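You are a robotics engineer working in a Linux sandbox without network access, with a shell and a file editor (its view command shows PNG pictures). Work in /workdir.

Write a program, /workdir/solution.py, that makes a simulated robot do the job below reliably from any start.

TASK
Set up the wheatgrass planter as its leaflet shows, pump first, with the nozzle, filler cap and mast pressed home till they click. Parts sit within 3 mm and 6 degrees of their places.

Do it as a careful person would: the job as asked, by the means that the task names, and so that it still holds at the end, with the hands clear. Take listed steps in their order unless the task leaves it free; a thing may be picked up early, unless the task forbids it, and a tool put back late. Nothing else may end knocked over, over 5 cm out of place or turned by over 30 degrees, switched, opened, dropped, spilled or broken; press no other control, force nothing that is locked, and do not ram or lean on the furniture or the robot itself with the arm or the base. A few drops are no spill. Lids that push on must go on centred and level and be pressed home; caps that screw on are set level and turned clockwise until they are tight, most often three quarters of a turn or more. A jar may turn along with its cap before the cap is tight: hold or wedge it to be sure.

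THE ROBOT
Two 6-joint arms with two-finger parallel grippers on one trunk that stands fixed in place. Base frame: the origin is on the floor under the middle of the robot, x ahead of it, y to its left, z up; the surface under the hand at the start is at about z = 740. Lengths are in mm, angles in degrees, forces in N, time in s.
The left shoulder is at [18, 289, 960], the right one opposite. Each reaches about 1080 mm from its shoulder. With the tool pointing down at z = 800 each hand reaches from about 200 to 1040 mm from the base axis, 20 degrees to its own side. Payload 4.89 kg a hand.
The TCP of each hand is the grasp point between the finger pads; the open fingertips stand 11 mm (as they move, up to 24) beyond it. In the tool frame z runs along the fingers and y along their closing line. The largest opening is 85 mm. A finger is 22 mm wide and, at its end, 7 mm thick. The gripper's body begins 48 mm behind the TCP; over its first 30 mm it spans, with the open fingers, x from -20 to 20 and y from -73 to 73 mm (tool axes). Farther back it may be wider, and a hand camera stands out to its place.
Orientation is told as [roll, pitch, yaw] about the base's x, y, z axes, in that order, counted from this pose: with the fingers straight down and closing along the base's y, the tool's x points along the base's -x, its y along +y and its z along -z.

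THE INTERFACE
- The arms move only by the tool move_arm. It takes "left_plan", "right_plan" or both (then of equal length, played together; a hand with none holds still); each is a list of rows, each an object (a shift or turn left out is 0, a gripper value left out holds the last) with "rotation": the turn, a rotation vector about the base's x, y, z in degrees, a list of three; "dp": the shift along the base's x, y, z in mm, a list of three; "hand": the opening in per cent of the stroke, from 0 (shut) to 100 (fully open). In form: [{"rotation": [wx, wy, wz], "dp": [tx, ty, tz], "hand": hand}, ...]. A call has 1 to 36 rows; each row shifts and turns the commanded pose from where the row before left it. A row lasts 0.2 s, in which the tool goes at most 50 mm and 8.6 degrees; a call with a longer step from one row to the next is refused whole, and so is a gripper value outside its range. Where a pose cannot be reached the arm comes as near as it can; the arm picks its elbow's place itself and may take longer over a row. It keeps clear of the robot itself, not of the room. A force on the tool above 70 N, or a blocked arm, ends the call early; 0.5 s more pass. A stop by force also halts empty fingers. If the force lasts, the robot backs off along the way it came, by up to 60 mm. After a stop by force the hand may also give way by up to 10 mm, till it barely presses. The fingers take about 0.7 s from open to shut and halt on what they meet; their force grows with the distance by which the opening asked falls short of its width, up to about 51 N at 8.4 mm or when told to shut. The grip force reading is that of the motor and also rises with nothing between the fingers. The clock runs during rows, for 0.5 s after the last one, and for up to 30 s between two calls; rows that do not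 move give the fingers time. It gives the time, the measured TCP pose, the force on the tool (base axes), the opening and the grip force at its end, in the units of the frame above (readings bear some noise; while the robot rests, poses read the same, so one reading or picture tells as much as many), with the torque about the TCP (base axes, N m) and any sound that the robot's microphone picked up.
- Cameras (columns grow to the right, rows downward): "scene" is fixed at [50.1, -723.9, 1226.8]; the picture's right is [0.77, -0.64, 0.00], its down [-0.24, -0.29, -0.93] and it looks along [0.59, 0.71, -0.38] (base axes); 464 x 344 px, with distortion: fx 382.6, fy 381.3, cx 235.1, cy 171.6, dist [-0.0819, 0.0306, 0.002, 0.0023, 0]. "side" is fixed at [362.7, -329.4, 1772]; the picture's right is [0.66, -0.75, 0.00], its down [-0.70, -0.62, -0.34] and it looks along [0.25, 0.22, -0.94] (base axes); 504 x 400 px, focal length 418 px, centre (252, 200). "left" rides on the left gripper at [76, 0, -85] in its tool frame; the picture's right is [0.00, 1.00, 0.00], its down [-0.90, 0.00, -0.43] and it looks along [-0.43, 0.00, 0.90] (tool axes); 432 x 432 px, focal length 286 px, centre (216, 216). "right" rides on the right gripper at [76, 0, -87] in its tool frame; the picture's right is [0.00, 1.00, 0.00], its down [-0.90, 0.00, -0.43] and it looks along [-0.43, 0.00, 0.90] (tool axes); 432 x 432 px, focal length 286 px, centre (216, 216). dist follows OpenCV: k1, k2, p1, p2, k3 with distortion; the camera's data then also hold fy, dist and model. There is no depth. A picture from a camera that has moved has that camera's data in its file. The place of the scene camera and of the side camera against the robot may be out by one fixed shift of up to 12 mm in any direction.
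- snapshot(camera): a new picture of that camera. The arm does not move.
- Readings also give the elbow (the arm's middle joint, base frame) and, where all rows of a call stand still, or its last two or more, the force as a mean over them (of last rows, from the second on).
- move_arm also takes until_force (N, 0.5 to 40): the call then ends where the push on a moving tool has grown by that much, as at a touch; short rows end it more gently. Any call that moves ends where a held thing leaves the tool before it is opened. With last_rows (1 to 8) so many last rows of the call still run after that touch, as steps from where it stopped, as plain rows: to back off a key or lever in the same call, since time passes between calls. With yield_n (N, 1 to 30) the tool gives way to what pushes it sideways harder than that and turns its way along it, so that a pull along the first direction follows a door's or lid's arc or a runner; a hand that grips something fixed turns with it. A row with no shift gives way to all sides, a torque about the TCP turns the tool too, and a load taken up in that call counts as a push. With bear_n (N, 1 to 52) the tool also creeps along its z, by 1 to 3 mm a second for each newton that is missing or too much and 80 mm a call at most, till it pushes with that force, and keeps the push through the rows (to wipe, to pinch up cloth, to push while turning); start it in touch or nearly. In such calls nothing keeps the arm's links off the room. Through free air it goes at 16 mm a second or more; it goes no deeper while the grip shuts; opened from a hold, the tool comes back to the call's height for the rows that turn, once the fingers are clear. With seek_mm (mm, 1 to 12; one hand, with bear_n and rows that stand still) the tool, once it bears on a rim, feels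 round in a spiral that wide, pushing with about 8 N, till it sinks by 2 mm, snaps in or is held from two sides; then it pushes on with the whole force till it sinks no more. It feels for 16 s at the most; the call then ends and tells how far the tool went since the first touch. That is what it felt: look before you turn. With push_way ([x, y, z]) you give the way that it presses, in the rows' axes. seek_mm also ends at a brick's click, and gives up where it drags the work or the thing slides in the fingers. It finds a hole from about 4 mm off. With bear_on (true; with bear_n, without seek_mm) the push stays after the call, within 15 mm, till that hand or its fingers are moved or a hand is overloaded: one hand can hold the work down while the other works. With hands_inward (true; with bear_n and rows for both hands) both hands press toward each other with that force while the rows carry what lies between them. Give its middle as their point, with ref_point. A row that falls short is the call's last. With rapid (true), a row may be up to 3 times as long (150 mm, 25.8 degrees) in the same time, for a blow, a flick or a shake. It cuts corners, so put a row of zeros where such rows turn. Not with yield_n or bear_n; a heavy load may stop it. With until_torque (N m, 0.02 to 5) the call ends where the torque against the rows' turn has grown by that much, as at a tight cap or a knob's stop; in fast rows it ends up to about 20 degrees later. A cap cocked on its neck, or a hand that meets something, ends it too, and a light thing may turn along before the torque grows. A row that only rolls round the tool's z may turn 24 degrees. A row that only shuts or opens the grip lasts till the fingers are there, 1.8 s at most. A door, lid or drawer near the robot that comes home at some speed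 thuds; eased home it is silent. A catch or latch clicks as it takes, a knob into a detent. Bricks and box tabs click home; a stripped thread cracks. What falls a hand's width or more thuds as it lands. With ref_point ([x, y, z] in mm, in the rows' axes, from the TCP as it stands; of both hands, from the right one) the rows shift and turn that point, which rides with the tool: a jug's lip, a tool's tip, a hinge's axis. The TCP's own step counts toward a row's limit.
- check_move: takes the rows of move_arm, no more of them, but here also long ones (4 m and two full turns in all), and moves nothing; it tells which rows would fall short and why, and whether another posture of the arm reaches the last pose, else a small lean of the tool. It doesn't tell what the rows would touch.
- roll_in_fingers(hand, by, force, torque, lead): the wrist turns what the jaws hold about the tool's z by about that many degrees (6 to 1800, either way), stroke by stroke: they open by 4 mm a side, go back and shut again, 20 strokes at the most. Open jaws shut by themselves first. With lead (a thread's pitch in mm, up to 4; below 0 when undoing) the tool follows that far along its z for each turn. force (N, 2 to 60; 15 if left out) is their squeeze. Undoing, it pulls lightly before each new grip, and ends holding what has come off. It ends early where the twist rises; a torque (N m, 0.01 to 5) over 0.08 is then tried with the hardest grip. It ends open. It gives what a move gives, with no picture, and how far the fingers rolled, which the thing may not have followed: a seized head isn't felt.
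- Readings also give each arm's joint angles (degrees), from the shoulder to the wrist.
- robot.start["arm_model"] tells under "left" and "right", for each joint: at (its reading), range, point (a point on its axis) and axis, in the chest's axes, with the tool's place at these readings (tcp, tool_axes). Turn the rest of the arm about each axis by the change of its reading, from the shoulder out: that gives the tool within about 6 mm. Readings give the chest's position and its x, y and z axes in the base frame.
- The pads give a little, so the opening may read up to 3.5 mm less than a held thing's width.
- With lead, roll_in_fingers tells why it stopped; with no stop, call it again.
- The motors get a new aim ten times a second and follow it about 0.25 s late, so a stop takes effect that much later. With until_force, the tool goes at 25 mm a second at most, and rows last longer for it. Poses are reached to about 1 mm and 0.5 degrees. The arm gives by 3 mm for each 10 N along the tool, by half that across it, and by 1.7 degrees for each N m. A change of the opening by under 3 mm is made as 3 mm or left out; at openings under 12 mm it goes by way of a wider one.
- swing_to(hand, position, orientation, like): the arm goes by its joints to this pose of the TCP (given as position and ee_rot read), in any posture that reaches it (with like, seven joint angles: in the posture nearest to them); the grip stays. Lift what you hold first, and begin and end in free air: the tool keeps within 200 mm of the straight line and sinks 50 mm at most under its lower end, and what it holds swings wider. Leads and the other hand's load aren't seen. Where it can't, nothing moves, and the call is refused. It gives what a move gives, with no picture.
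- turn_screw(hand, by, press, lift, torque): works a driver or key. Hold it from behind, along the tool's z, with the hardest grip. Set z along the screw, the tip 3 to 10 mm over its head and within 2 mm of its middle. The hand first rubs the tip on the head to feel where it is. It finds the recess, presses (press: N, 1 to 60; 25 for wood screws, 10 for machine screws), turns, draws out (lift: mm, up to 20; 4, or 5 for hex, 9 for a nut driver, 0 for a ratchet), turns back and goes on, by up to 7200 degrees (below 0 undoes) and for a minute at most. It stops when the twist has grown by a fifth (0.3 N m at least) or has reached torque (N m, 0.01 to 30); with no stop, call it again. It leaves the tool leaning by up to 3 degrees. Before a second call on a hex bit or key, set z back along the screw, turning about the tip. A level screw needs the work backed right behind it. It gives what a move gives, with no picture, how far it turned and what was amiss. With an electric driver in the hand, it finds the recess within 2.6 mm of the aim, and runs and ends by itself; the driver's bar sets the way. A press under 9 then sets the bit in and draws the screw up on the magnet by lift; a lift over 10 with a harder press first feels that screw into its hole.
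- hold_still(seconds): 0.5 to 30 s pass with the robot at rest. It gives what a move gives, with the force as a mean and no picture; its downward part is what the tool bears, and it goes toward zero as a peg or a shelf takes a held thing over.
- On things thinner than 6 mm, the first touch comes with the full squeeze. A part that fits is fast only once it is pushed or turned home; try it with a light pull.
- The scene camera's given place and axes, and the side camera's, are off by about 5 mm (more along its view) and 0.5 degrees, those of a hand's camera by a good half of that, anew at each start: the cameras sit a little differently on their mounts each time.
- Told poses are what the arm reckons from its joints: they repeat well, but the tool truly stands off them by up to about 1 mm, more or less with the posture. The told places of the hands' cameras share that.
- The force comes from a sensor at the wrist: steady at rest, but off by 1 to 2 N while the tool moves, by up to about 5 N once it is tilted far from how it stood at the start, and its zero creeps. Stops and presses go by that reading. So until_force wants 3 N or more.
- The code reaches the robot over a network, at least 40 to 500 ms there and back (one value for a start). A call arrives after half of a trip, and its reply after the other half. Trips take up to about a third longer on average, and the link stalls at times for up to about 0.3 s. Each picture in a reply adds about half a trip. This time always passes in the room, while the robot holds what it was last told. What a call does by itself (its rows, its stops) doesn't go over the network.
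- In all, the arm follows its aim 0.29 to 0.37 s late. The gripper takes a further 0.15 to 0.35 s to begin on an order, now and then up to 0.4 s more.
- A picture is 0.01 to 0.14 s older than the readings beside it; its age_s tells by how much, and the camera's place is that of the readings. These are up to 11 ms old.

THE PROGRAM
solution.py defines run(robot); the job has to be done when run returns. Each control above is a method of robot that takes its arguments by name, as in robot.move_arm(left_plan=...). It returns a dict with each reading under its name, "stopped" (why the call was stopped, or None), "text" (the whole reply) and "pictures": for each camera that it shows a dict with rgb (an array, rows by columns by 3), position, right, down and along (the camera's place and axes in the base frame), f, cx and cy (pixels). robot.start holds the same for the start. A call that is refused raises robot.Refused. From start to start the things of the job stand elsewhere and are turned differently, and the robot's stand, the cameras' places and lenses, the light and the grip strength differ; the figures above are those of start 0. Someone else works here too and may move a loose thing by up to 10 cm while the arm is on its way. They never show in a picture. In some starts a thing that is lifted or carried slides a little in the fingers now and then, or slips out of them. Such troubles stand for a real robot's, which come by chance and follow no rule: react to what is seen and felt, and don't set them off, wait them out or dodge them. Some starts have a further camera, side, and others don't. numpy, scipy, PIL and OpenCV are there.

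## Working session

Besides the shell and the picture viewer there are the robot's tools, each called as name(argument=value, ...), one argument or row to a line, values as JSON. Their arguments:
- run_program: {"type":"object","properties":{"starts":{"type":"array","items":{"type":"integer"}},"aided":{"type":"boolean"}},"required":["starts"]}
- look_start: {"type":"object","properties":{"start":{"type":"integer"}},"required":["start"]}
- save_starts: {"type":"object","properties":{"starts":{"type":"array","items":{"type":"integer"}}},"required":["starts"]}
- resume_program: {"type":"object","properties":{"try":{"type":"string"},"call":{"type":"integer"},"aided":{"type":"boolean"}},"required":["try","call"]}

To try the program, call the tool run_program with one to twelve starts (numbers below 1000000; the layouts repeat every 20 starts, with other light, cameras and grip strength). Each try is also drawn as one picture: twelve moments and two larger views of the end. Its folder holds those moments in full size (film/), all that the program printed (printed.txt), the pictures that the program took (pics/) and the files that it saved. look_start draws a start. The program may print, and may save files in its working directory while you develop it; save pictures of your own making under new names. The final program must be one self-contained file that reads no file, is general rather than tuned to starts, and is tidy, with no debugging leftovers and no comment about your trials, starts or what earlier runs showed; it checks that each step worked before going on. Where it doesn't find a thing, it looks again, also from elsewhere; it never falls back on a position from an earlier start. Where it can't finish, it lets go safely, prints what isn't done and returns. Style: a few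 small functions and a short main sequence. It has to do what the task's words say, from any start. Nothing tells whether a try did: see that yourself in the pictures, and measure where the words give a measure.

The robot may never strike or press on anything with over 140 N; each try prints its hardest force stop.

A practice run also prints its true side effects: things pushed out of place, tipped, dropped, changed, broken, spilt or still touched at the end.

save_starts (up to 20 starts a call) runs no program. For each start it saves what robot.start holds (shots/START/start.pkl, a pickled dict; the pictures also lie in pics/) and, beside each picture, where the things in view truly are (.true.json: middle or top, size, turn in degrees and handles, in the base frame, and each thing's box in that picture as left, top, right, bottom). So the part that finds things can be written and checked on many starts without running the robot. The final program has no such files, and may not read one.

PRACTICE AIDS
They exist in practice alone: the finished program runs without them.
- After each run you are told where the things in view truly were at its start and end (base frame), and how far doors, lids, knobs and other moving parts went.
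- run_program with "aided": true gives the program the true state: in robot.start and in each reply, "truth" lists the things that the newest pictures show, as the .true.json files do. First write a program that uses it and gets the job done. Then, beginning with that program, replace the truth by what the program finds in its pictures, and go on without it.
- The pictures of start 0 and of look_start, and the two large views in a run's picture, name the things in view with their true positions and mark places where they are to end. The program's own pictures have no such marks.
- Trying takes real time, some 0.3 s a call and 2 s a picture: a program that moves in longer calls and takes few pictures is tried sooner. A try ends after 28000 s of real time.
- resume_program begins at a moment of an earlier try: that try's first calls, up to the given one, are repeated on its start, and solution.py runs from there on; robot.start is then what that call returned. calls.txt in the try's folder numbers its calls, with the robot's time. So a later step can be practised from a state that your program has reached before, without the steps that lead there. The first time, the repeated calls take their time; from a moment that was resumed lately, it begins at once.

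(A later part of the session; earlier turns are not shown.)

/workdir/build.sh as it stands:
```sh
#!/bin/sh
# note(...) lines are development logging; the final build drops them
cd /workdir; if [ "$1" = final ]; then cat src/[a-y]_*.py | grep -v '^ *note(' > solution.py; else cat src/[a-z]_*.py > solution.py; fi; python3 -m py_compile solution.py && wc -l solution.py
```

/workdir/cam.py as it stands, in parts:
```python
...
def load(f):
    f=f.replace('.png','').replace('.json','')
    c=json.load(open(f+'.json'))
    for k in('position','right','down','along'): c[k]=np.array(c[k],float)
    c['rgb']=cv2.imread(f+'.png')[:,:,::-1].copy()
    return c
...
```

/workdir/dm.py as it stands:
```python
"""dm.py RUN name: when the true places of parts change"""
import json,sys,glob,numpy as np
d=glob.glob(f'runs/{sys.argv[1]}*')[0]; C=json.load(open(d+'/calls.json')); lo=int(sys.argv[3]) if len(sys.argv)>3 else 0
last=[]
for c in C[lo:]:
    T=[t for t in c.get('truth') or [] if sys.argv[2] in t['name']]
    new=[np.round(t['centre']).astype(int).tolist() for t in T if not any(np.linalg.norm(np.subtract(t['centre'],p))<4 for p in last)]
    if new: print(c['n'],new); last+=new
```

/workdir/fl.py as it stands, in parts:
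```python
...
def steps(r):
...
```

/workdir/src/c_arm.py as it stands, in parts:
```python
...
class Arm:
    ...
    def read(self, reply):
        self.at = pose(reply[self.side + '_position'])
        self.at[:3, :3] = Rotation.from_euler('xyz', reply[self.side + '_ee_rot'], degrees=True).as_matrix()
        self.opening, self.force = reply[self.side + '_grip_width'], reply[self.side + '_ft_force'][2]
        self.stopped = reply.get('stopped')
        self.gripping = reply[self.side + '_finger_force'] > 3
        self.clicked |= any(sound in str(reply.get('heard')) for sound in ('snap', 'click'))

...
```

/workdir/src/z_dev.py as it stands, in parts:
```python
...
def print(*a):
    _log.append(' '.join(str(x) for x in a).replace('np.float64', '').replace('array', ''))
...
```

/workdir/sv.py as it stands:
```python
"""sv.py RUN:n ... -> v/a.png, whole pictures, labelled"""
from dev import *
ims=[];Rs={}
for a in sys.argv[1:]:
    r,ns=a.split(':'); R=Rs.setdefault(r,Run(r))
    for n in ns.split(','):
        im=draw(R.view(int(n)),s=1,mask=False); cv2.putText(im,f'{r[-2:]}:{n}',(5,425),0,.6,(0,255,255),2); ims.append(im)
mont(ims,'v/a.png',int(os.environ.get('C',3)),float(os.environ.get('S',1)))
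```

View /workdir/v/a.png

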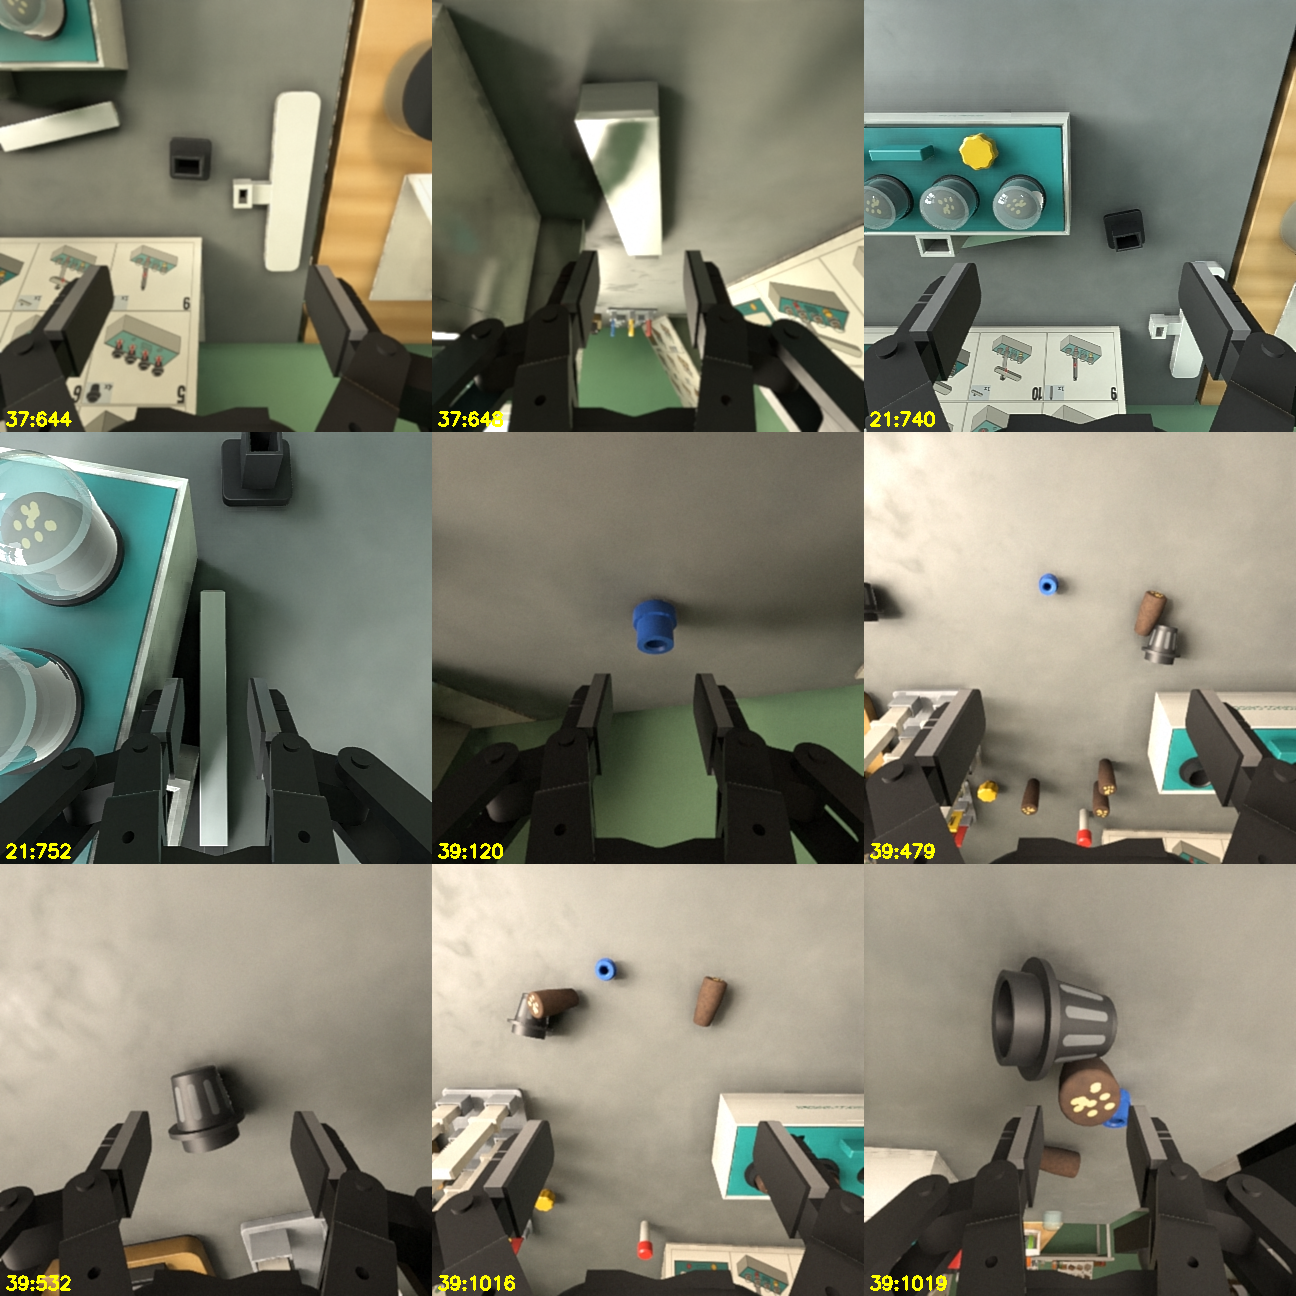

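```bash
cd /workdir && export OMP_NUM_THREADS=1 OPENBLAS_NUM_THREADS=1; python3 - <<'E'
import json
for r,ns in (('031_start20',(624,625,629,630,631,632)),('031_start23',(805,806,807,808))):
    C=json.load(open(f'runs/{r}/calls.json'))
    for n in ns:
        c=C[n-1]; print(r,n,'t',c['time'],c['right_ft_force'],c.get('heard'))
        for t in c['truth']:
            if 'hood' in t['name'] or 'pump' in t['name']: continue
            if 'deck' in t['name'] or t['centre'][1]<(-50 if r.endswith('20') else 30): print('    ',t['name'][-6:],t['centre'],t['yaw'],'tilt',t['tilt'],t['foot_top_z'])
E
python3 sv.py 031_start20:622,627,633 031_start23:804,812
```

```text
031_start20 624 t 1621.7 [-0.1, -0.2, 0.4] None
     r deck [625.0, 1.0, 817.0] -90.0 tilt 0 [802.0, 832.0]
     r dome [639.0, -94.0, 830.0] -55.0 tilt 0 [813.0, 847.0]
     et pot [639.0, -94.0, 801.0] -142.0 tilt 0 [780.0, 823.0]
     ed pod [640.0, -93.0, 807.0] -21.0 tilt 0 [783.0, 832.0]
      float [596.0, -62.0, 837.0] -47.0 tilt 1 [810.0, 864.0]
031_start20 625 t 1625.8 [-1.7, -0.9, 8.5] None
     r deck [625.0, 1.0, 817.0] -90.0 tilt 0 [802.0, 832.0]
     r dome [639.0, -94.0, 830.0] -55.0 tilt 0 [813.0, 847.0]
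     et pot [639.0, -94.0, 801.0] -142.0 tilt 0 [780.0, 823.0]
     ed pod [640.0, -93.0, 807.0] -21.0 tilt 0 [783.0, 832.0]
      float [596.0, -62.0, 837.0] -47.0 tilt 1 [810.0, 864.0]
031_start20 629 t 1629.5 [-0.3, 0.0, -1.1] None
     r deck [625.0, 1.0, 817.0] -90.0 tilt 0 [802.0, 832.0]
     r dome [639.0, -94.0, 830.0] -55.0 tilt 0 [813.0, 847.0]
     et pot [639.0, -94.0, 801.0] -142.0 tilt 0 [780.0, 823.0]
     ed pod [640.0, -93.0, 807.0] -21.0 tilt 0 [783.0, 832.0]
      float [596.0, -62.0, 845.0] -47.0 tilt 1 [818.0, 873.0]
031_start20 630 t 1631.1 [-0.5, -0.4, 0.9] None
     r deck [625.0, 1.0, 817.0] -90.0 tilt 0 [802.0, 832.0]
     r dome [639.0, -94.0, 830.0] -55.0 tilt 0 [813.0, 847.0]
     et pot [639.0, -94.0, 801.0] -142.0 tilt 0 [780.0, 823.0]
     ed pod [640.0, -93.0, 807.0] -21.0 tilt 0 [783.0, 832.0]
      float [596.0, -62.0, 837.0] -47.0 tilt 1 [810.0, 864.0]
031_start20 631 t 1635.2 [-1.2, -1.1, 8.8] None
     r deck [625.0, 1.0, 817.0] -90.0 tilt 0 [802.0, 832.0]
     r dome [641.0, -75.0, 836.0] -41.0 tilt 36 [805.0, 867.0]
     et pot [638.0, -94.0, 801.0] -132.0 tilt 0 [780.0, 823.0]
     ed pod [639.0, -93.0, 807.0] 35.0 tilt 0 [783.0, 832.0]
      float [596.0, -61.0, 837.0] -47.0 tilt 1 [810.0, 864.0]
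031_start20 632 t 1636.2 [-0.8, -0.4, 4.3] None
     r deck [625.0, 1.0, 817.0] -90.0 tilt 0 [802.0, 832.0]
     r dome [642.0, -75.0, 836.0] -41.0 tilt 36 [805.0, 867.0]
     et pot [638.0, -94.0, 801.0] -132.0 tilt 0 [780.0, 823.0]
     ed pod [639.0, -93.0, 807.0] 35.0 tilt 0 [783.0, 832.0]
      float [596.0, -61.0, 837.0] -47.0 tilt 1 [810.0, 864.0]
031_start23 805 t 2203.0 [0.2, -0.2, 0.8] None
     r deck [625.0, 100.0, 817.0] -90.0 tilt 0 [802.0, 832.0]
     r dome [638.0, 3.0, 830.0] 9.0 tilt 0 [813.0, 847.0]
     et pot [639.0, 4.0, 801.0] 117.0 tilt 0 [780.0, 823.0]
     ed pod [639.0, 3.0, 807.0] 177.0 tilt 0 [783.0, 832.0]
031_start23 806 t 2204.7 [-0.6, 0.1, 0.0] None
     r deck [625.0, 100.0, 817.0] -90.0 tilt 0 [802.0, 832.0]
     r dome [638.0, 3.0, 830.0] 9.0 tilt 0 [813.0, 847.0]
     et pot [639.0, 4.0, 801.0] 117.0 tilt 0 [780.0, 823.0]
     ed pod [639.0, 3.0, 807.0] 177.0 tilt 0 [783.0, 832.0]
031_start23 807 t 2208.7 [-6.6, -6.2, 35.1] snap
     r deck [626.0, 100.0, 817.0] -90.0 tilt 0 [802.0, 832.0]
     r dome [541.0, -93.0, 772.0] 31.0 tilt 27 [745.0, 799.0]
     et pot [639.0, 4.0, 801.0] 116.0 tilt 0 [780.0, 823.0]
     ed pod [640.0, 4.0, 808.0] 156.0 tilt 1 [783.0, 832.0]
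031_start23 808 t 2209.6 [-1.0, -0.3, 13.5] None
     r deck [626.0, 100.0, 817.0] -90.0 tilt 0 [802.0, 832.0]
     r dome [783.0, -219.0, 761.0] 14.0 tilt 90 [735.0, 787.0]
     et pot [639.0, 4.0, 801.0] 116.0 tilt 0 [780.0, 823.0]
     ed pod [640.0, 4.0, 807.0] 157.0 tilt 0 [783.0, 832.0]
```

View /workdir/v/a.png

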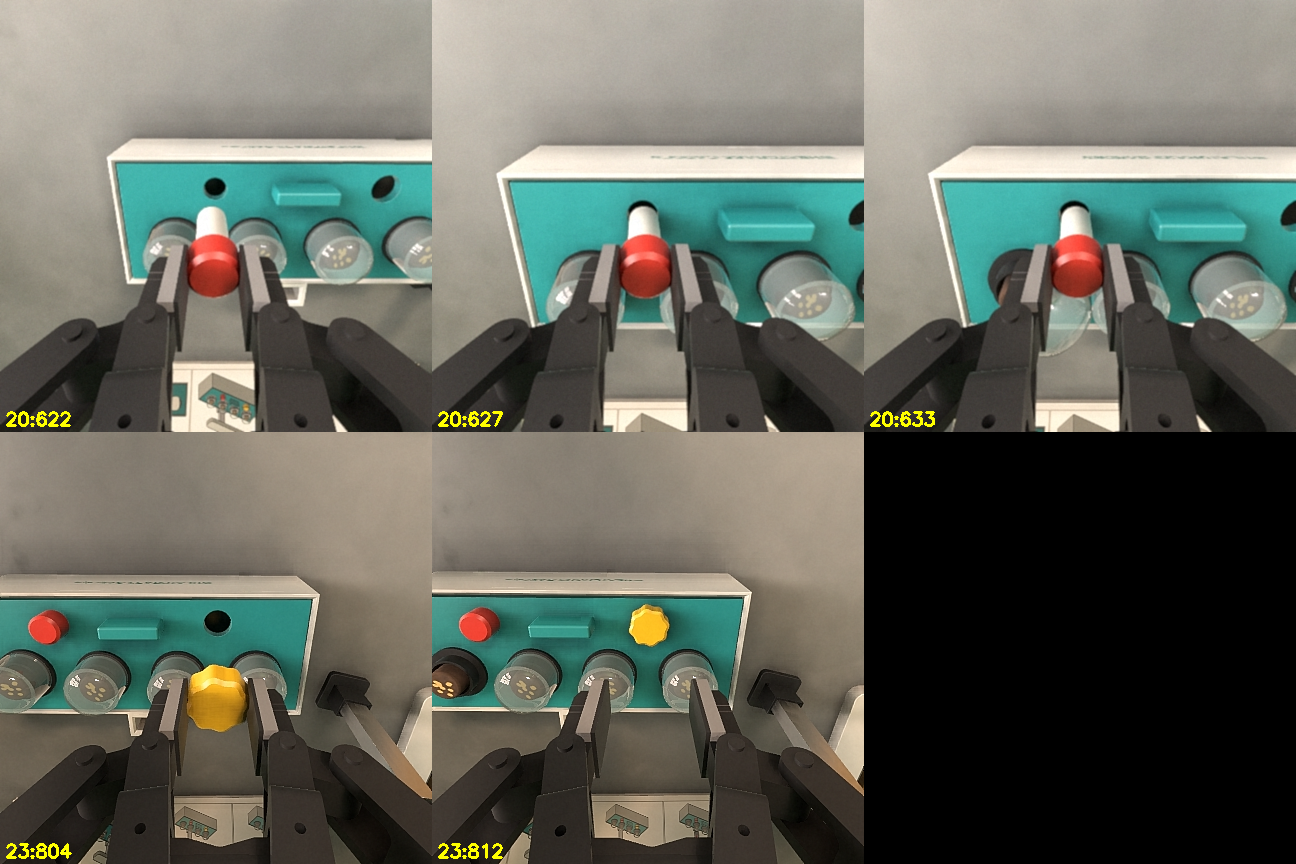

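```bash
cd /workdir && export OMP_NUM_THREADS=1 OPENBLAS_NUM_THREADS=1; cat > jumps.py <<'E'
import json,glob,numpy as np,sys,os
tot=0
for f in sorted(glob.glob('runs/*/calls.json')):
    if len(sys.argv)>1 and not any(a in f for a in sys.argv[1:]): continue
    C=json.load(open(f)); prev=None; presses=0; ev=[]
    for c in C:
        T=c.get('truth')
        if not T: continue
        seated=lambda T,k,z:[t for t in T if k in t['name'] and abs(t['centre'][2]-z)<=1 and t['tilt']<4]
        if prev is not None and c['name']=='move_arm':
            side=[k for k in c['kw'] if 'plan' in k][0][:-5]; p=np.array(c[side+'_position'])
            if 'bear_n' in c['kw'] and seated(prev,'dome',830): presses+=1
            for k,z in (('dome',830),('pod',807)):
                for t in seated(prev,k,z):
                    same=[u for u in T if k in u['name'] and np.linalg.norm(np.subtract(u['centre'],t['centre']))<4]
                    n0=len([u for u in prev if k in u['name']]); n1=len([u for u in T if k in u['name']])
                    d=np.linalg.norm(p[:2]-t['centre'][:2])
                    if not same and n0==n1: ev.append(f"{c['n']}:{k} MOVED y{t['centre'][1]:.0f} d{d:.0f} z{p[2]:.0f} {[k+str(v) for k,v in c['kw'].items() if k in('bear_n','until_force')]}")
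                    elif same and abs((same[0]['yaw']-t['yaw']+180)%360-180)>12 and d>30: ev.append(f"{c['n']}:{k} spun {(same[0]['yaw']-t['yaw']+180)%360-180:.0f} y{t['centre'][1]:.0f} d{d:.0f} {[k+str(v) for k,v in c['kw'].items() if k in('bear_n','until_force')]}")
        prev=T
    if prev is not None and (presses or ev): print(f.split('/')[1],'presses',presses,ev[:14])
E
python3 jumps.py | cut -c1-900
```

```text
011_start21 presses 4 []
011_start22 presses 4 []
012_start23 presses 2 []
012_start29 presses 3 []
017_start24 presses 3 []
017_start25 presses 9 []
017_start27 presses 5 ["328:dome MOVED y4 d116 z937 ['bear_n9']", "328:dome MOVED y131 d72 z937 ['bear_n9']", "328:dome MOVED y195 d115 z937 ['bear_n9']", "328:dome MOVED y67 d73 z937 ['bear_n9']", "328:pod MOVED y131 d72 z937 ['bear_n9']", "328:pod MOVED y196 d115 z937 ['bear_n9']", "328:pod MOVED y4 d116 z937 ['bear_n9']", "328:pod MOVED y67 d72 z937 ['bear_n9']"]
017_start33 presses 3 []
017_start34 presses 6 []
018_start25 presses 4 []
018_start26 presses 5 []
018_start28 presses 12 []
018_start34 presses 32 []
020_start37 presses 0 ['392:pod MOVED y-40 d13 z802 []']
028_start20 presses 32 []
028_start22 presses 4 []
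028_start23 presses 4 []
028_start24 presses 3 []
028_start25 presses 6 []
028_start26 presses 6 []
028_start27 presses 4 []
030_start29 presses 4 []
030_start32 presses 6 []
030_start33 presses 5 ['950:dome MOVED y68 d64 z947 []', '950:dome MOVED y4 d112 z947 []', '950:dome MOVED y132 d62 z947 []', '950:dome MOVED y196 d109 z947 []', '950:pod MOVED y196 d110 z947 []', '950:pod MOVED y67 d65 z947 []', '950:pod MOVED y4 d113 z947 []', '950:pod MOVED y132 d63 z947 []']
030_start35 presses 5 []
031_start20 presses 9 ["631:dome MOVED y-94 d54 z874 ['bear_n9']", "631:pod spun 56 y-93 d54 ['bear_n9']"]
031_start21 presses 1 ['755:dome MOVED y-46 d159 z980 []', '755:dome MOVED y146 d82 z980 []', '755:dome MOVED y82 d68 z980 []', '755:dome MOVED y18 d104 z980 []', '755:pod MOVED y-46 d159 z980 []', '755:pod MOVED y18 d104 z980 []', '755:pod MOVED y146 d83 z980 []', '755:pod MOVED y82 d69 z980 []']
031_start22 presses 3 []
031_start23 presses 5 ["807:dome MOVED y3 d167 z837 ['bear_n35']", "807:pod spun -21 y3 d167 ['bear_n35']"]
031_start37 presses 3 ['649:dome MOVED y19 d141 z797 []']
031_start38 presses 2 []
```

```bash
cd /workdir && export OMP_NUM_THREADS=1 OPENBLAS_NUM_THREADS=1; cat > jit.py <<'E'
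import json,glob,numpy as np,sys,collections
S=collections.defaultdict(list)
for f in sorted(glob.glob('runs/*/calls.json')):
    if len(sys.argv)>1 and not any(a in f for a in sys.argv[1:]): continue
    C=json.load(open(f)); prev=None; t0=0
    for c in C:
        T=c.get('truth')
        if not T: continue
        if prev is not None:
            side=([k for k in c['kw'] if 'plan' in k]+['left_plan'])[0][:-5]; p=np.array(c.get(side+'_position',(0,0,0)))
            w=0
            for k,z in (('dome',830),('pod',807),('pot',801)):
                for t in [t for t in prev if k in t['name'] and abs(t['centre'][2]-z)<=1 and t['tilt']<4]:
                    same=[u for u in T if k in u['name'] and np.linalg.norm(np.subtract(u['centre'],t['centre']))<4]
                    if same and np.linalg.norm(p[:2]-t['centre'][:2])>30: w=max(w,abs((same[0]['yaw']-t['yaw']+180)%360-180)+.01)
            near=any('deck' in t['name'] and abs(t['centre'][2]-817)<2 and abs(p[0]-t['centre'][0])<80 and abs(p[1]-t['centre'][1])<140 for t in T)
            if w: S[c['name'][:5],c['kw'].get('bear_n'),c['kw'].get('until_force'),near].append((w,f.split('/')[1][:12],c['n']))
        prev=T
for k,v in S.items():
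    w=np.array([x[0] for x in v]); print(k,len(v),[(int(a),int((w>a).sum())) for a in (1.5,3,6,12)],[(int(a),b,c) for a,b,c in sorted(v)[::-1][:5] if a>3])
E
python3 jit.py
```

```text
('snaps', None, None, False) 4875 [(1, 0), (3, 0), (6, 0), (12, 0)] []
('move_', None, None, False) 6947 [(1, 2), (3, 1), (6, 0), (12, 0)] [(4, '031_start37', 649)]
('move_', None, 5, False) 935 [(1, 0), (3, 0), (6, 0), (12, 0)] []
('move_', None, None, True) 3130 [(1, 2), (3, 1), (6, 0), (12, 0)] [(5, '028_start23', 664)]
('move_', None, 5, True) 592 [(1, 1), (3, 1), (6, 0), (12, 0)] [(3, '028_start23', 661)]
('move_', 35, None, True) 50 [(1, 1), (3, 1), (6, 1), (12, 1)] [(21, '031_start23', 807)]
('move_', 8, None, True) 5 [(1, 0), (3, 0), (6, 0), (12, 0)] []
('move_', 9, None, True) 85 [(1, 1), (3, 1), (6, 1), (12, 1)] [(56, '031_start20', 631)]
('move_', None, 4, False) 245 [(1, 0), (3, 0), (6, 0), (12, 0)] []
('move_', 44, None, True) 9 [(1, 0), (3, 0), (6, 0), (12, 0)] []
('check', None, None, False) 574 [(1, 0), (3, 0), (6, 0), (12, 0)] []
('move_', None, 8, False) 526 [(1, 2), (3, 0), (6, 0), (12, 0)] []
('move_', None, 8, True) 101 [(1, 0), (3, 0), (6, 0), (12, 0)] []
('move_', 14, None, True) 36 [(1, 0), (3, 0), (6, 0), (12, 0)] []
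('move_', 18, None, True) 7 [(1, 0), (3, 0), (6, 0), (12, 0)] []
('move_', 20, None, True) 12 [(1, 0), (3, 0), (6, 0), (12, 0)] []
('move_', 9, None, False) 1 [(1, 0), (3, 0), (6, 0), (12, 0)] []
('move_', 35, None, False) 2 [(1, 1), (3, 0), (6, 0), (12, 0)] []
('move_', 52, None, True) 1 [(1, 0), (3, 0), (6, 0), (12, 0)] []
```

```bash
cd /workdir; cat > solution.py <<'E'
import numpy as np
def state(r):
    return [(t['name'][-4:], t['centre'], t['yaw']) for t in r['truth'] if any(k in t['name'] for k in ('dome', 'pod', 'pot'))]
def run(robot):
    last = [state(robot.start)]; out = []
    def go(tag, rows, **k):
        r = robot.move_arm(right_plan=rows, **k); s = state(r)
        ch = [(a, b) for a, b in zip(last[0], s) if np.abs(np.subtract(a[1], b[1])).max() > 2 or abs((a[2] - b[2] + 180) % 360 - 180) > 4]
        if ch and len(out) < 25: out.append(f'{tag} t{r["time"]} JUMP {ch[:2]}')
        last[0] = s
        return r
    z0 = robot.start['right_position'][2]
    r = go('first', [{}] * 16, bear_n=35, push_way=[0, 0, -1]); print('first', r['right_ft_force'], r.get('heard'))
    def unload(r):
        r = go('up', [{'dp': [0, 0, .3 * r['right_ft_force'][2] + .5]}]); return r
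    r = unload(r)
    for n in (2, 4, 6, 8, 12):
        t = r['time']; r = go('ramp', [{}] * n, bear_n=35, push_way=[0, 0, -1]); print(n, 'rows', r['right_ft_force'], round(r['time'] - t, 1)); r = unload(r)
    for i in range(120):
        r = go(f'press{i}', [{}] * 16, bear_n=(9, 35)[i % 2], push_way=[0, 0, -1]); r = unload(r)
    print(r['right_position'], r['right_ft_force']); print('\n'.join(out))
E
```

```text
(no output)
```

resume_program(
  try="031_start23",
  call=806,
  aided=true,
)

```text
start 23: the program ran to its end; ended at 2811 s after 252 calls; force stops 0; side effects: wg deck is still touched; wg dome1 is still touched; wg stopper is still touched; picture: runs/032_start23/film.png
truly, at the start (base frame, mm): black water pump middle [894.0, -188.0, 759.0], turned -82.0 degrees; teal planter deck middle [796.0, 75.0, 755.0], turned -95.0 degrees; black net pot middle [482.0, -113.0, 761.0], turned 103.0 degrees; brown seed pod middle [558.0, -185.0, 764.0], turned 12.0 degrees; clear dome middle [404.0, 217.0, 757.0], turned 5.0 degrees; black net pot middle [427.0, 10.0, 761.0], turned 165.0 degrees; brown seed pod middle [526.0, 39.0, 764.0], turned 146.0 degrees; clear dome middle [449.0, 414.0, 757.0], turned 162.0 degrees; black net pot middle [754.0, -122.0, 761.0], turned 116.0 degrees; brown seed pod middle [528.0, -47.0, 764.0], turned 146.0 degrees; clear dome middle [470.0, 246.0, 757.0], turned 20.0 degrees; black net pot middle [648.0, -175.0, 761.0], turned 169.0 degrees; brown seed pod middle [843.0, -138.0, 764.0], turned 147.0 degrees; clear dome middle [549.0, 343.0, 757.0], turned 28.0 degrees; red level float middle [571.0, -130.0, 767.0], turned 143.0 degrees; white lamp hood middle [805.0, 396.0, 750.0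], turned 180.0 degrees
truly, at the end (base frame, mm): black water pump middle [602.0, 101.0, 764.0], turned -90.0 degrees; teal planter deck middle [625.0, 99.0, 817.0], turned -90.0 degrees; black net pot middle [641.0, 197.0, 801.0], turned 165.0 degrees; brown seed pod middle [641.0, 129.0, 807.0], turned -16.0 degrees; clear dome middle [1070.0, -134.0, 757.0], turned -143.0 degrees; black net pot middle [640.0, 67.0, 801.0], turned 166.0 degrees; brown seed pod middle [641.0, 198.0, 807.0], turned 135.0 degrees; clear dome middle [625.0, 159.0, 837.0], turned -74.0 degrees; black net pot middle [639.0, 4.0, 801.0], turned 116.0 degrees; brown seed pod middle [640.0, 68.0, 807.0], turned 136.0 degrees; clear dome middle [641.0, 198.0, 830.0], turned 101.0 degrees; black net pot middle [640.0, 130.0, 801.0], turned 38.0 degrees; brown seed pod middle [640.0, 3.0, 807.0], turned 156.0 degrees; clear dome middle [639.0, 67.0, 830.0], turned 58.0 degrees; red level float middle [594.0, 36.0, 799.0], turned -147.0 degrees; white lamp hood middle [805.0, 396.0, 750.0], turned 180.0 degrees
first [-6.6, -6.2, 35.1] snap
2 rows [-5.3, -4.2, 32.4] 1.2
4 rows [-5.5, -4.9, 34.1] 1.6
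6 rows [-6.1, -5.0, 36.4] 2.0
8 rows [-5.9, -4.8, 34.6] 2.3
12 rows [-5.1, -4.7, 34.8] 3.1
[592.9, 162.5, 833.5] [0.4, 1.8, 12.7]
first t2208.7 JUMP [(('dome', [638.0, 3.0, 830.0], 9.0), ('dome', [541.0, -93.0, 772.0], 31.0)), ((' pod', [639.0, 3.0, 807.0], 177.0), (' pod', [640.0, 4.0, 808.0], 156.0))]
up t2209.6 JUMP [(('dome', [541.0, -93.0, 772.0], 31.0), ('dome', [783.0, -219.0, 761.0], 14.0))]
ramp t2210.8 JUMP [(('dome', [783.0, -219.0, 761.0], 14.0), ('dome', [1076.0, -138.0, 762.0], -46.0))]
up t2211.7 JUMP [(('dome', [1076.0, -138.0, 762.0], -46.0), ('dome', [1070.0, -134.0, 757.0], -143.0))]
press62 t2531.6 JUMP [((' pod', [640.0, 131.0, 807.0], -27.0), (' pod', [641.0, 130.0, 807.0], -17.0)), (('dome', [640.0, 131.0, 830.0], 117.0), ('dome', [627.0, 159.0, 838.0], -75.0))]
```

```bash
cd /workdir && export OMP_NUM_THREADS=1 OPENBLAS_NUM_THREADS=1; ./build.sh; cat > sm.py <<'E'
import sys; from fl import *
for r in sys.argv[1:]:
    o=[]
    for name,L in steps(r):
        s='\n'.join(L)
        if 'dropped' in s or s.count('##') or 'grip failed' in s:
            o.append(name.split()[0]+':%d'%(s.count('##')+1)+'g'*s.count('grip failed')+'b'*s.count('blocked')+'d'*(s.count('dropped')-s.count('TESTDROP'))+'?'*max(s.count('  spot')-s.count('##')-s.count('grip failed')-s.count('blocked'),0))
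    print(r,' '.join(o))
E
python3 sm.py 031_start{20,21,22,23,37,38,39}; W=1500 P='^pot(.*grip failed|.*blocked|(.*##){4})' python3 fl.py 031_start{20,21,22,23,37,38} | sed 's/seated [^|]*|/s|/g'
```

```text
1563 solution.py
031_start20 pump:2 nozzle:4? pot:2 pot:6g??? pod:2 pod:3 dome:2?? dome:2 dome:2 dome:2 float:3 cap:5? hood:2
031_start21 pump:2 nozzle:5gg deck:2 pot:2 pot:4 pot:7d pod:2 pod:2 dome:2 dome:2 dome:3 float:4 cap:4d mast:2gbbbbb????
031_start22 deck:2 pot:2 pot:2?? pot:5 pod:2 pod:4 pod:2 dome:2 dome:2 dome:2 float:4 mast:3ggggg
031_start23 nozzle:4 pot:2?? pot:2??? pot:7d?? pot:5 pod:2? pod:5 pod:4d dome:2 dome:2 dome:4d float:4 mast:1???? dome:2????? mast:2?
031_start37 nozzle:4 deck:2 pot:2?? pot:3 pot:3 pod:2 pod:2 pod:2 pod:5 dome:2 dome:2 dome:4 mast:2ggbbbbb???????
031_start38 pump:4?? nozzle:4ggg?? deck:2 pot:2 pot:6???? pod:2d pod:4? pod:4 pod:4 dome:2?? dome:2 float:4 cap:4? mast:1???
031_start39 pump:3 nozzle:8ggggggggg pot:2?? pot:2? pot:8ggd??????????????????????? pot:5?? pod:2 pod:3 pod:3????????????????
== 031_start20 pot (14, 96, 40) plan 1.61 lean 35|cl@218 .87 [. -.2] 180|aside .97 [345. -273. 762] 90 55|spot@231 .99 [341 -270 752], 72 (.35 [364 -305 752], 72 (.29 [376 -289 752], 72|##|plan .60 lean 22|cl@234 .83 [.5 .3] 72|aside .02 [36. -299. 740] 0 50|spot@246 1.1 [360 -298 740], 0 (.69 [384 -292 752], 72 (.8 [353 -317 752], 72|##|plan .00 lean 0|cl@249 .92 [-.2 .1] 0|dropped at [406. -233. 871]|spot@258 .22 [573 -345 752], 72 (.22 [574 -421 752], 72 (.15 [527 -84 740], 0|spot@266 .01 [544 -250 740], 0 (.01 [560 -218 740], 0 (.01 [552 -270 740], 0|spot@266 .26 [691 186 783], 180 (.34 [691 22 822], 72|spot@288 .72 [404 -21 752], 72 (.6 [806 492 752], 72 (.6 [849 505 752], 72 (.38 [670 -9 822], 72|##|plan 1.27 lean 47|cl@291 .71 [-.3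 -.6] 72|grip failed [.3 .3 18. ]|spot@298 .82 [405 -21 752], 72 (.39 [436 6 752], 72 (.22 [407 18 752], 72|plan 1.48 lean 0|cl@300 .84 [. -.9] 72|aside .80 [375. -14. 752] 72 0|spot@311 .96 [376 -16 752], 72 (.4 [397 -6 783], 180 (.31 [420 -14 752], 72|##|plan .59 lean 22|cl@314 .85 [-. -.3] 72|aside .12 [36. 61. 740] 0 50|spot@326 1.13 [359 60 740], 0 (.65 [372 78 752], 72 (.6 [349 78 752], 72|##|plan .00 lean 0|cl@329 .93 [-.4 -.8] 0|h.55|t.1|seated .93 [.3 -.3]
== 031_start21 pot (14, 96, 40) plan 1.48 lean 0|cl@287 .54 [-.1 2.1] 72|aside .96 [506. -3. 752] 72 0|[299 heard None; stopped stopped in row 1 (right hand): the held thing left the tool; ]|dropped at [525. 22. 761]|spot@307 .7 [542 22 752], 72 (.47 [536 -17 752], 72 (.44 [519 11 752], 72 (.45 [633 14 822], 72|##|plan 1.48 lean 15|cl@310 .56 [.6 .5] 72|aside 1.05 [505. -4. 751] 64 0|spot@323 .82 [519 -20 752], 72 (.49 [483 -41 752], 72 (.42 [500 -29 783], 180 (.34 [633 16 822], 72|##|plan .57 lean 17|cl@326 .51 [-.6 6.2] 72|aside .20 [36. -42. 740] 0 55|spot@338 1.08 [360 -49 740], 0 (.76 [386 -47 752], 72 (.84 [357 -29 752], 72|##|plan .00 lean 0|cl@341 .93 [-. .1] 0|dropped at [386. -3. 871]|spot@350 .93 [409 75 783], 180 (.59 [419 97 752], 72 (.55 [387 71 752], 72|##|plan 1.25 lean 35|cl@354 .92 [-.2 .1] 180|aside .84 [388. -32. 762] 90 55|spot@366 .95 [395 -27 752], 72 (.48 [354 -28 752], 72 (.62 [375 -32 783], 180|##|plan .57 lean 17|cl@369 .72 [-.1 1.4] 72|aside .10 [36. -42. 740] 0 55|spot@381 1.12 [360 -44 740], 0 (.73 [383 -52 752], 72 (.76 [354 -24 752], 72|##|plan .00 lean 0|cl@386 .96 [.3 -.4] 0|h.70|t-.1|seated .91 [2. -1.1]
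== 031_start22 pot (14, 96, 40) plan .60 lean 22|cl@200 .74 [-.7 -.6] 72|aside .09 [36. 89. 740] 0 50|spot@212 1.09 [360 88 740], 0 (.61 [381 77 753], 72 (.56 [378 103 753], 72|##|plan .00 lean 0|cl@215 .95 [-.6 -.6] 0|dropped at [373. 88. 872]|spot@224 .95 [409 -59 784], 180 (.7 [424 -77 753], 72 (.55 [387 -58 753], 72|##|plan 1.22 lean 35|cl@229 .95 [-.2 -.6] 180|aside .83 [405. 33. 763] 90 55|spot@241 .96 [408 33 753], 72 (.39 [376 56 753], 72 (.32 [394 74 753], 72|##|plan .59 lean 17|cl@244 .81 [-.2 .1] 72|aside .03 [39. 59. 740] 0 55|spot@256 1.11 [389 58 740], 0 (.67 [415 58 753], 72 (.79 [385 78 753], 72|##|plan .00 lean 0|cl@260 .92 [.1 -.1] 0|h.58|t-.2|seated .90 [-.1 -1.1]
== 031_start23 pot (14, 32, 40) plan 1.23 lean 40|cl@233 .93 [-.4 .3] 180|aside .79 [345. -235. 765] 90 50|spot@245 .99 [330 -232 752], 72 (.43 [340 -271 752], 72 (.39 [330 -254 783], 180|##|plan .71 lean 52|cl@248 .77 [.1 .1] 72|aside .04 [36. -26. 740] 0 20|spot@260 1.09 [360 -261 740], 0 (.64 [356 -240 752], 72 (.64 [384 -255 752], 72|##|plan .00 lean 0|cl@263 .92 [-.2 .2] 0|[267 heard thud; stopped stopped in row 8 (right hand): the held thing left the tool; ]|dropped at [361. -259. 871]|spot@271 .32 [544 -119 752], 72 (.29 [509 -125 740], 0 (.21 [527 -155 752], 72|spot@279 .43 [551 -117 752], 72 (.35 [563 -137 783], 180 (.28 [542 -146 752], 72 (.33 [688 120 822], 72|spot@301 .79 [355 -61 752], 72 (.65 [758 -486 752], 72 (.45 [375 -30 752], 72 (.47 [690 97 853], 180|##|plan 1.58 lean 0|cl@304 .53 [1.8 9. ] 72|plan 1.58 lean 15|cl@307 .6 [-2.5 -1.6] 72|[310 heard None; stopped stopped in row 1 (right hand): the held thing left the tool; ]|aside 1.17 [494. -126. 751] 60 0|spot@319 .91 [498 -126 752], 72 (.46 [466 -98 752], 72 (.38 [498 -105 783], 180 (.31 [630 -11 822], 72|##|plan 1.17 lean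 3|cl@321 .74 [-.7 -. ] 72|aside .75 [48. -14. 763] 90 15|spot@333 .96 [482 -135 752], 72 (.5 [451 -157 752], 72 (.46 [439 -136 752], 72 (.43 [631 -12 822], 72|##|plan .56 lean 17|cl@336 .77 [-. -.5] 72|aside .16 [39. -20. 740] 0 55|spot@348 1.12 [390 -200 740], 0 (.63 [382 -182 752], 72 (.56 [401 -219 752], 72|##|plan .00 lean 0|cl@351 .95 [-.1 .2] 0|h.77|t-.3|seated 1.00 [.1 -.1]
== 031_start23 pot (14, 96, 40) plan .60 lean 17|cl@364 .78 [-.2 .4] 72|aside .06 [36. -21. 740] 0 55|spot@376 1.1 [361 -20 740], 0 (.73 [386 -17 752], 72 (.67 [360 1 752], 72|##|plan .00 lean 0|cl@379 .92 [-.2 .1] 0|dropped at [433. 35. 872]|spot@392 .89 [507 89 783], 180 (.64 [531 89 752], 72 (.56 [484 88 752], 72 (.19 [581 154 853], 180|##|plan 1.30 lean 35|cl@397 .83 [-.7 -.1] 180|aside .87 [365. 4. 763] 90 55|spot@409 .97 [362 33 752], 72 (.4 [365 74 752], 72 (.39 [340 67 752], 72|##|plan .60 lean 17|cl@412 .75 [-.5 .1] 72|aside .02 [36. 7. 740] 0 55|spot@424 1.13 [360 69 740], 0 (.67 [355 90 752], 72 (.65 [384 62 752], 72|##|plan .00 lean 0|cl@427 .96 [. -.3] 0|h.52|t.|seated 1.00 [. -.9]
== 031_start38 pot (14, 96, 40) plan 1.28 lean 35|cl@311 .75 [.5 -.2] 180|aside .85 [48. -245. 763] 90 55|spot@323 .83 [494 -247 752], 72 (.46 [453 -240 752], 72 (.41 [459 -262 752], 72 (.47 [586 -100 822], 72|##|plan .56 lean 17|cl@326 .74 [.2 1. ] 72|aside .16 [39. -209. 740] 0 55|spot@338 1.1 [391 -211 740], 0 (.69 [413 -202 752], 72 (.2 [545 -111 810], 0|##|plan .00 lean 0|cl@341 .94 [-.3 -.1] 0|dropped at [426. -157. 871]|spot@354 .13 [485 -2 740], 0 (.13 [485 -103 783], 180 (.11 [440 -347 752], 72 (.27 [578 -94 822], 72|spot@362 .28 [571 204 740], 0 (.39 [645 -22 822], 72|spot@384 .55 [780 514 783], 180 (.51 [764 527 752], 72 (.46 [740 502 752], 72 (.37 [622 -3 822], 72|spot@405 .78 [449 -335 752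], 72 (.59 [765 510 783], 180 (.57 [756 532 752], 72 (.43 [622 3 822], 72|##|plan 1.54 lean 0|cl@407 .76 [.3 .2] 72|aside 1.29 [398. -288. 752] 72 0|spot@418 .96 [465 -418 740], 0|spot@418 1.0 [403 -287 752], 72 (.39 [406 -310 783], 180 (.38 [424 -323 752], 72 (.18 [548 -130 810], 0|##|plan .63 lean 17|cl@421 .82 [-.2 -.1] 72|aside .07 [42. -27. 740] 0 55|spot@434 1.09 [422 -271 740], 0 (.66 [447 -267 752], 72 (.56 [434 -288 752], 72 (.21 [568 -155 822], 72|##|plan .00 lean 0|cl@437 .94 [-.8 . ] 0|h.61|t.1|seated .93 [.3 -1. ]
```

```bash
cd /workdir && export OMP_NUM_THREADS=1 OPENBLAS_NUM_THREADS=1; cat > st2.py <<'E'
import json,glob,re,pickle,numpy as np,collections,sys
H=collections.Counter()
for d in sorted(glob.glob('runs/03[01]_*')):
    try: C=json.load(open(d+'/calls.json')); cl=pickle.load(open(d+'/views.pkl','rb'))['clutter']
    except Exception: continue
    log=open(d+'/log.txt').read().split('\n'); n=0
    for l in log:
        if '[pic' in l: n=int(l.split()[1])
        m=re.match(r'  spot (pot|pod|dome|float|pump|mast) ',l)
        if not m: continue
        T=[t['centre'] for c in C[max(0,n-22):n] if c['name']=='snapshot' for t in c['truth'] if m[1] in t['name']]
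        for v,p in re.findall(r'\(\(([-\d.]+)\), \(\[([^\]]*)\]\)',l):
            v=float(v); p=np.array(eval(p))
            if v<.42 or p[2]>800: continue
            true=any(np.linalg.norm(p[:2]-t[:2])<35 for t in T) if m[1]!='mast' else None
            k=(np.linalg.norm(cl[:,:2]-p[:2],axis=1)<20).sum()/35
            H[m[1]=='mast',true,'>.6' if v>.6 else 'doubt','none' if k==0 else 'some' if k<.4 else 'much']+=1
for k in sorted(H,key=str): print(k,H[k])
E
python3 st2.py
```

```text
(False, False, '>.6', 'much') 5
(False, False, '>.6', 'none') 23
(False, False, 'doubt', 'much') 47
(False, False, 'doubt', 'none') 38
(False, True, '>.6', 'none') 488
(False, True, 'doubt', 'none') 247
(False, True, 'doubt', 'some') 1
(True, None, '>.6', 'much') 2
(True, None, '>.6', 'none') 36
(True, None, '>.6', 'some') 7
(True, None, 'doubt', 'much') 12
(True, None, 'doubt', 'none') 39
(True, None, 'doubt', 'some') 7
```

```bash
cd /workdir && export OMP_NUM_THREADS=1 OPENBLAS_NUM_THREADS=1; sed -e "s/03\[01\]_/031_/" -e "s/^            H\[m/            if true==False and k==0 and v>.5: print(d[5:],n,m[1],v,p)\n            H[m/" st2.py > st3.py; python3 st3.py | grep -v '^('
```

```text
031_start20 201 pot 0.92 [ 635. -232.  783.]
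031_start20 353 pod 0.6 [ 596. -181.  749.]
031_start21 350 pot 0.93 [409.  75. 783.]
031_start21 350 pot 0.59 [419.  97. 752.]
031_start21 350 pot 0.55 [387.  71. 752.]
031_start21 494 dome 0.93 [375.  53. 774.]
031_start21 521 dome 0.67 [829. 156. 740.]
031_start37 230 pot 0.95 [367. 192. 783.]
031_start37 230 pot 0.62 [344. 199. 752.]
031_start37 248 pot 1.12 [ 358. -219.  740.]
031_start37 248 pot 0.69 [ 384. -217.  752.]
031_start37 544 dome 0.95 [270. 276. 774.]
031_start39 334 pot 0.94 [ 269. -115.  783.]
031_start39 334 pot 0.54 [270. -91. 752.]
031_start39 334 pot 0.53 [ 249. -118.  752.]
031_start39 364 pot 0.69 [ 443. -114.  752.]
031_start39 364 pot 0.67 [419. -82. 752.]
```

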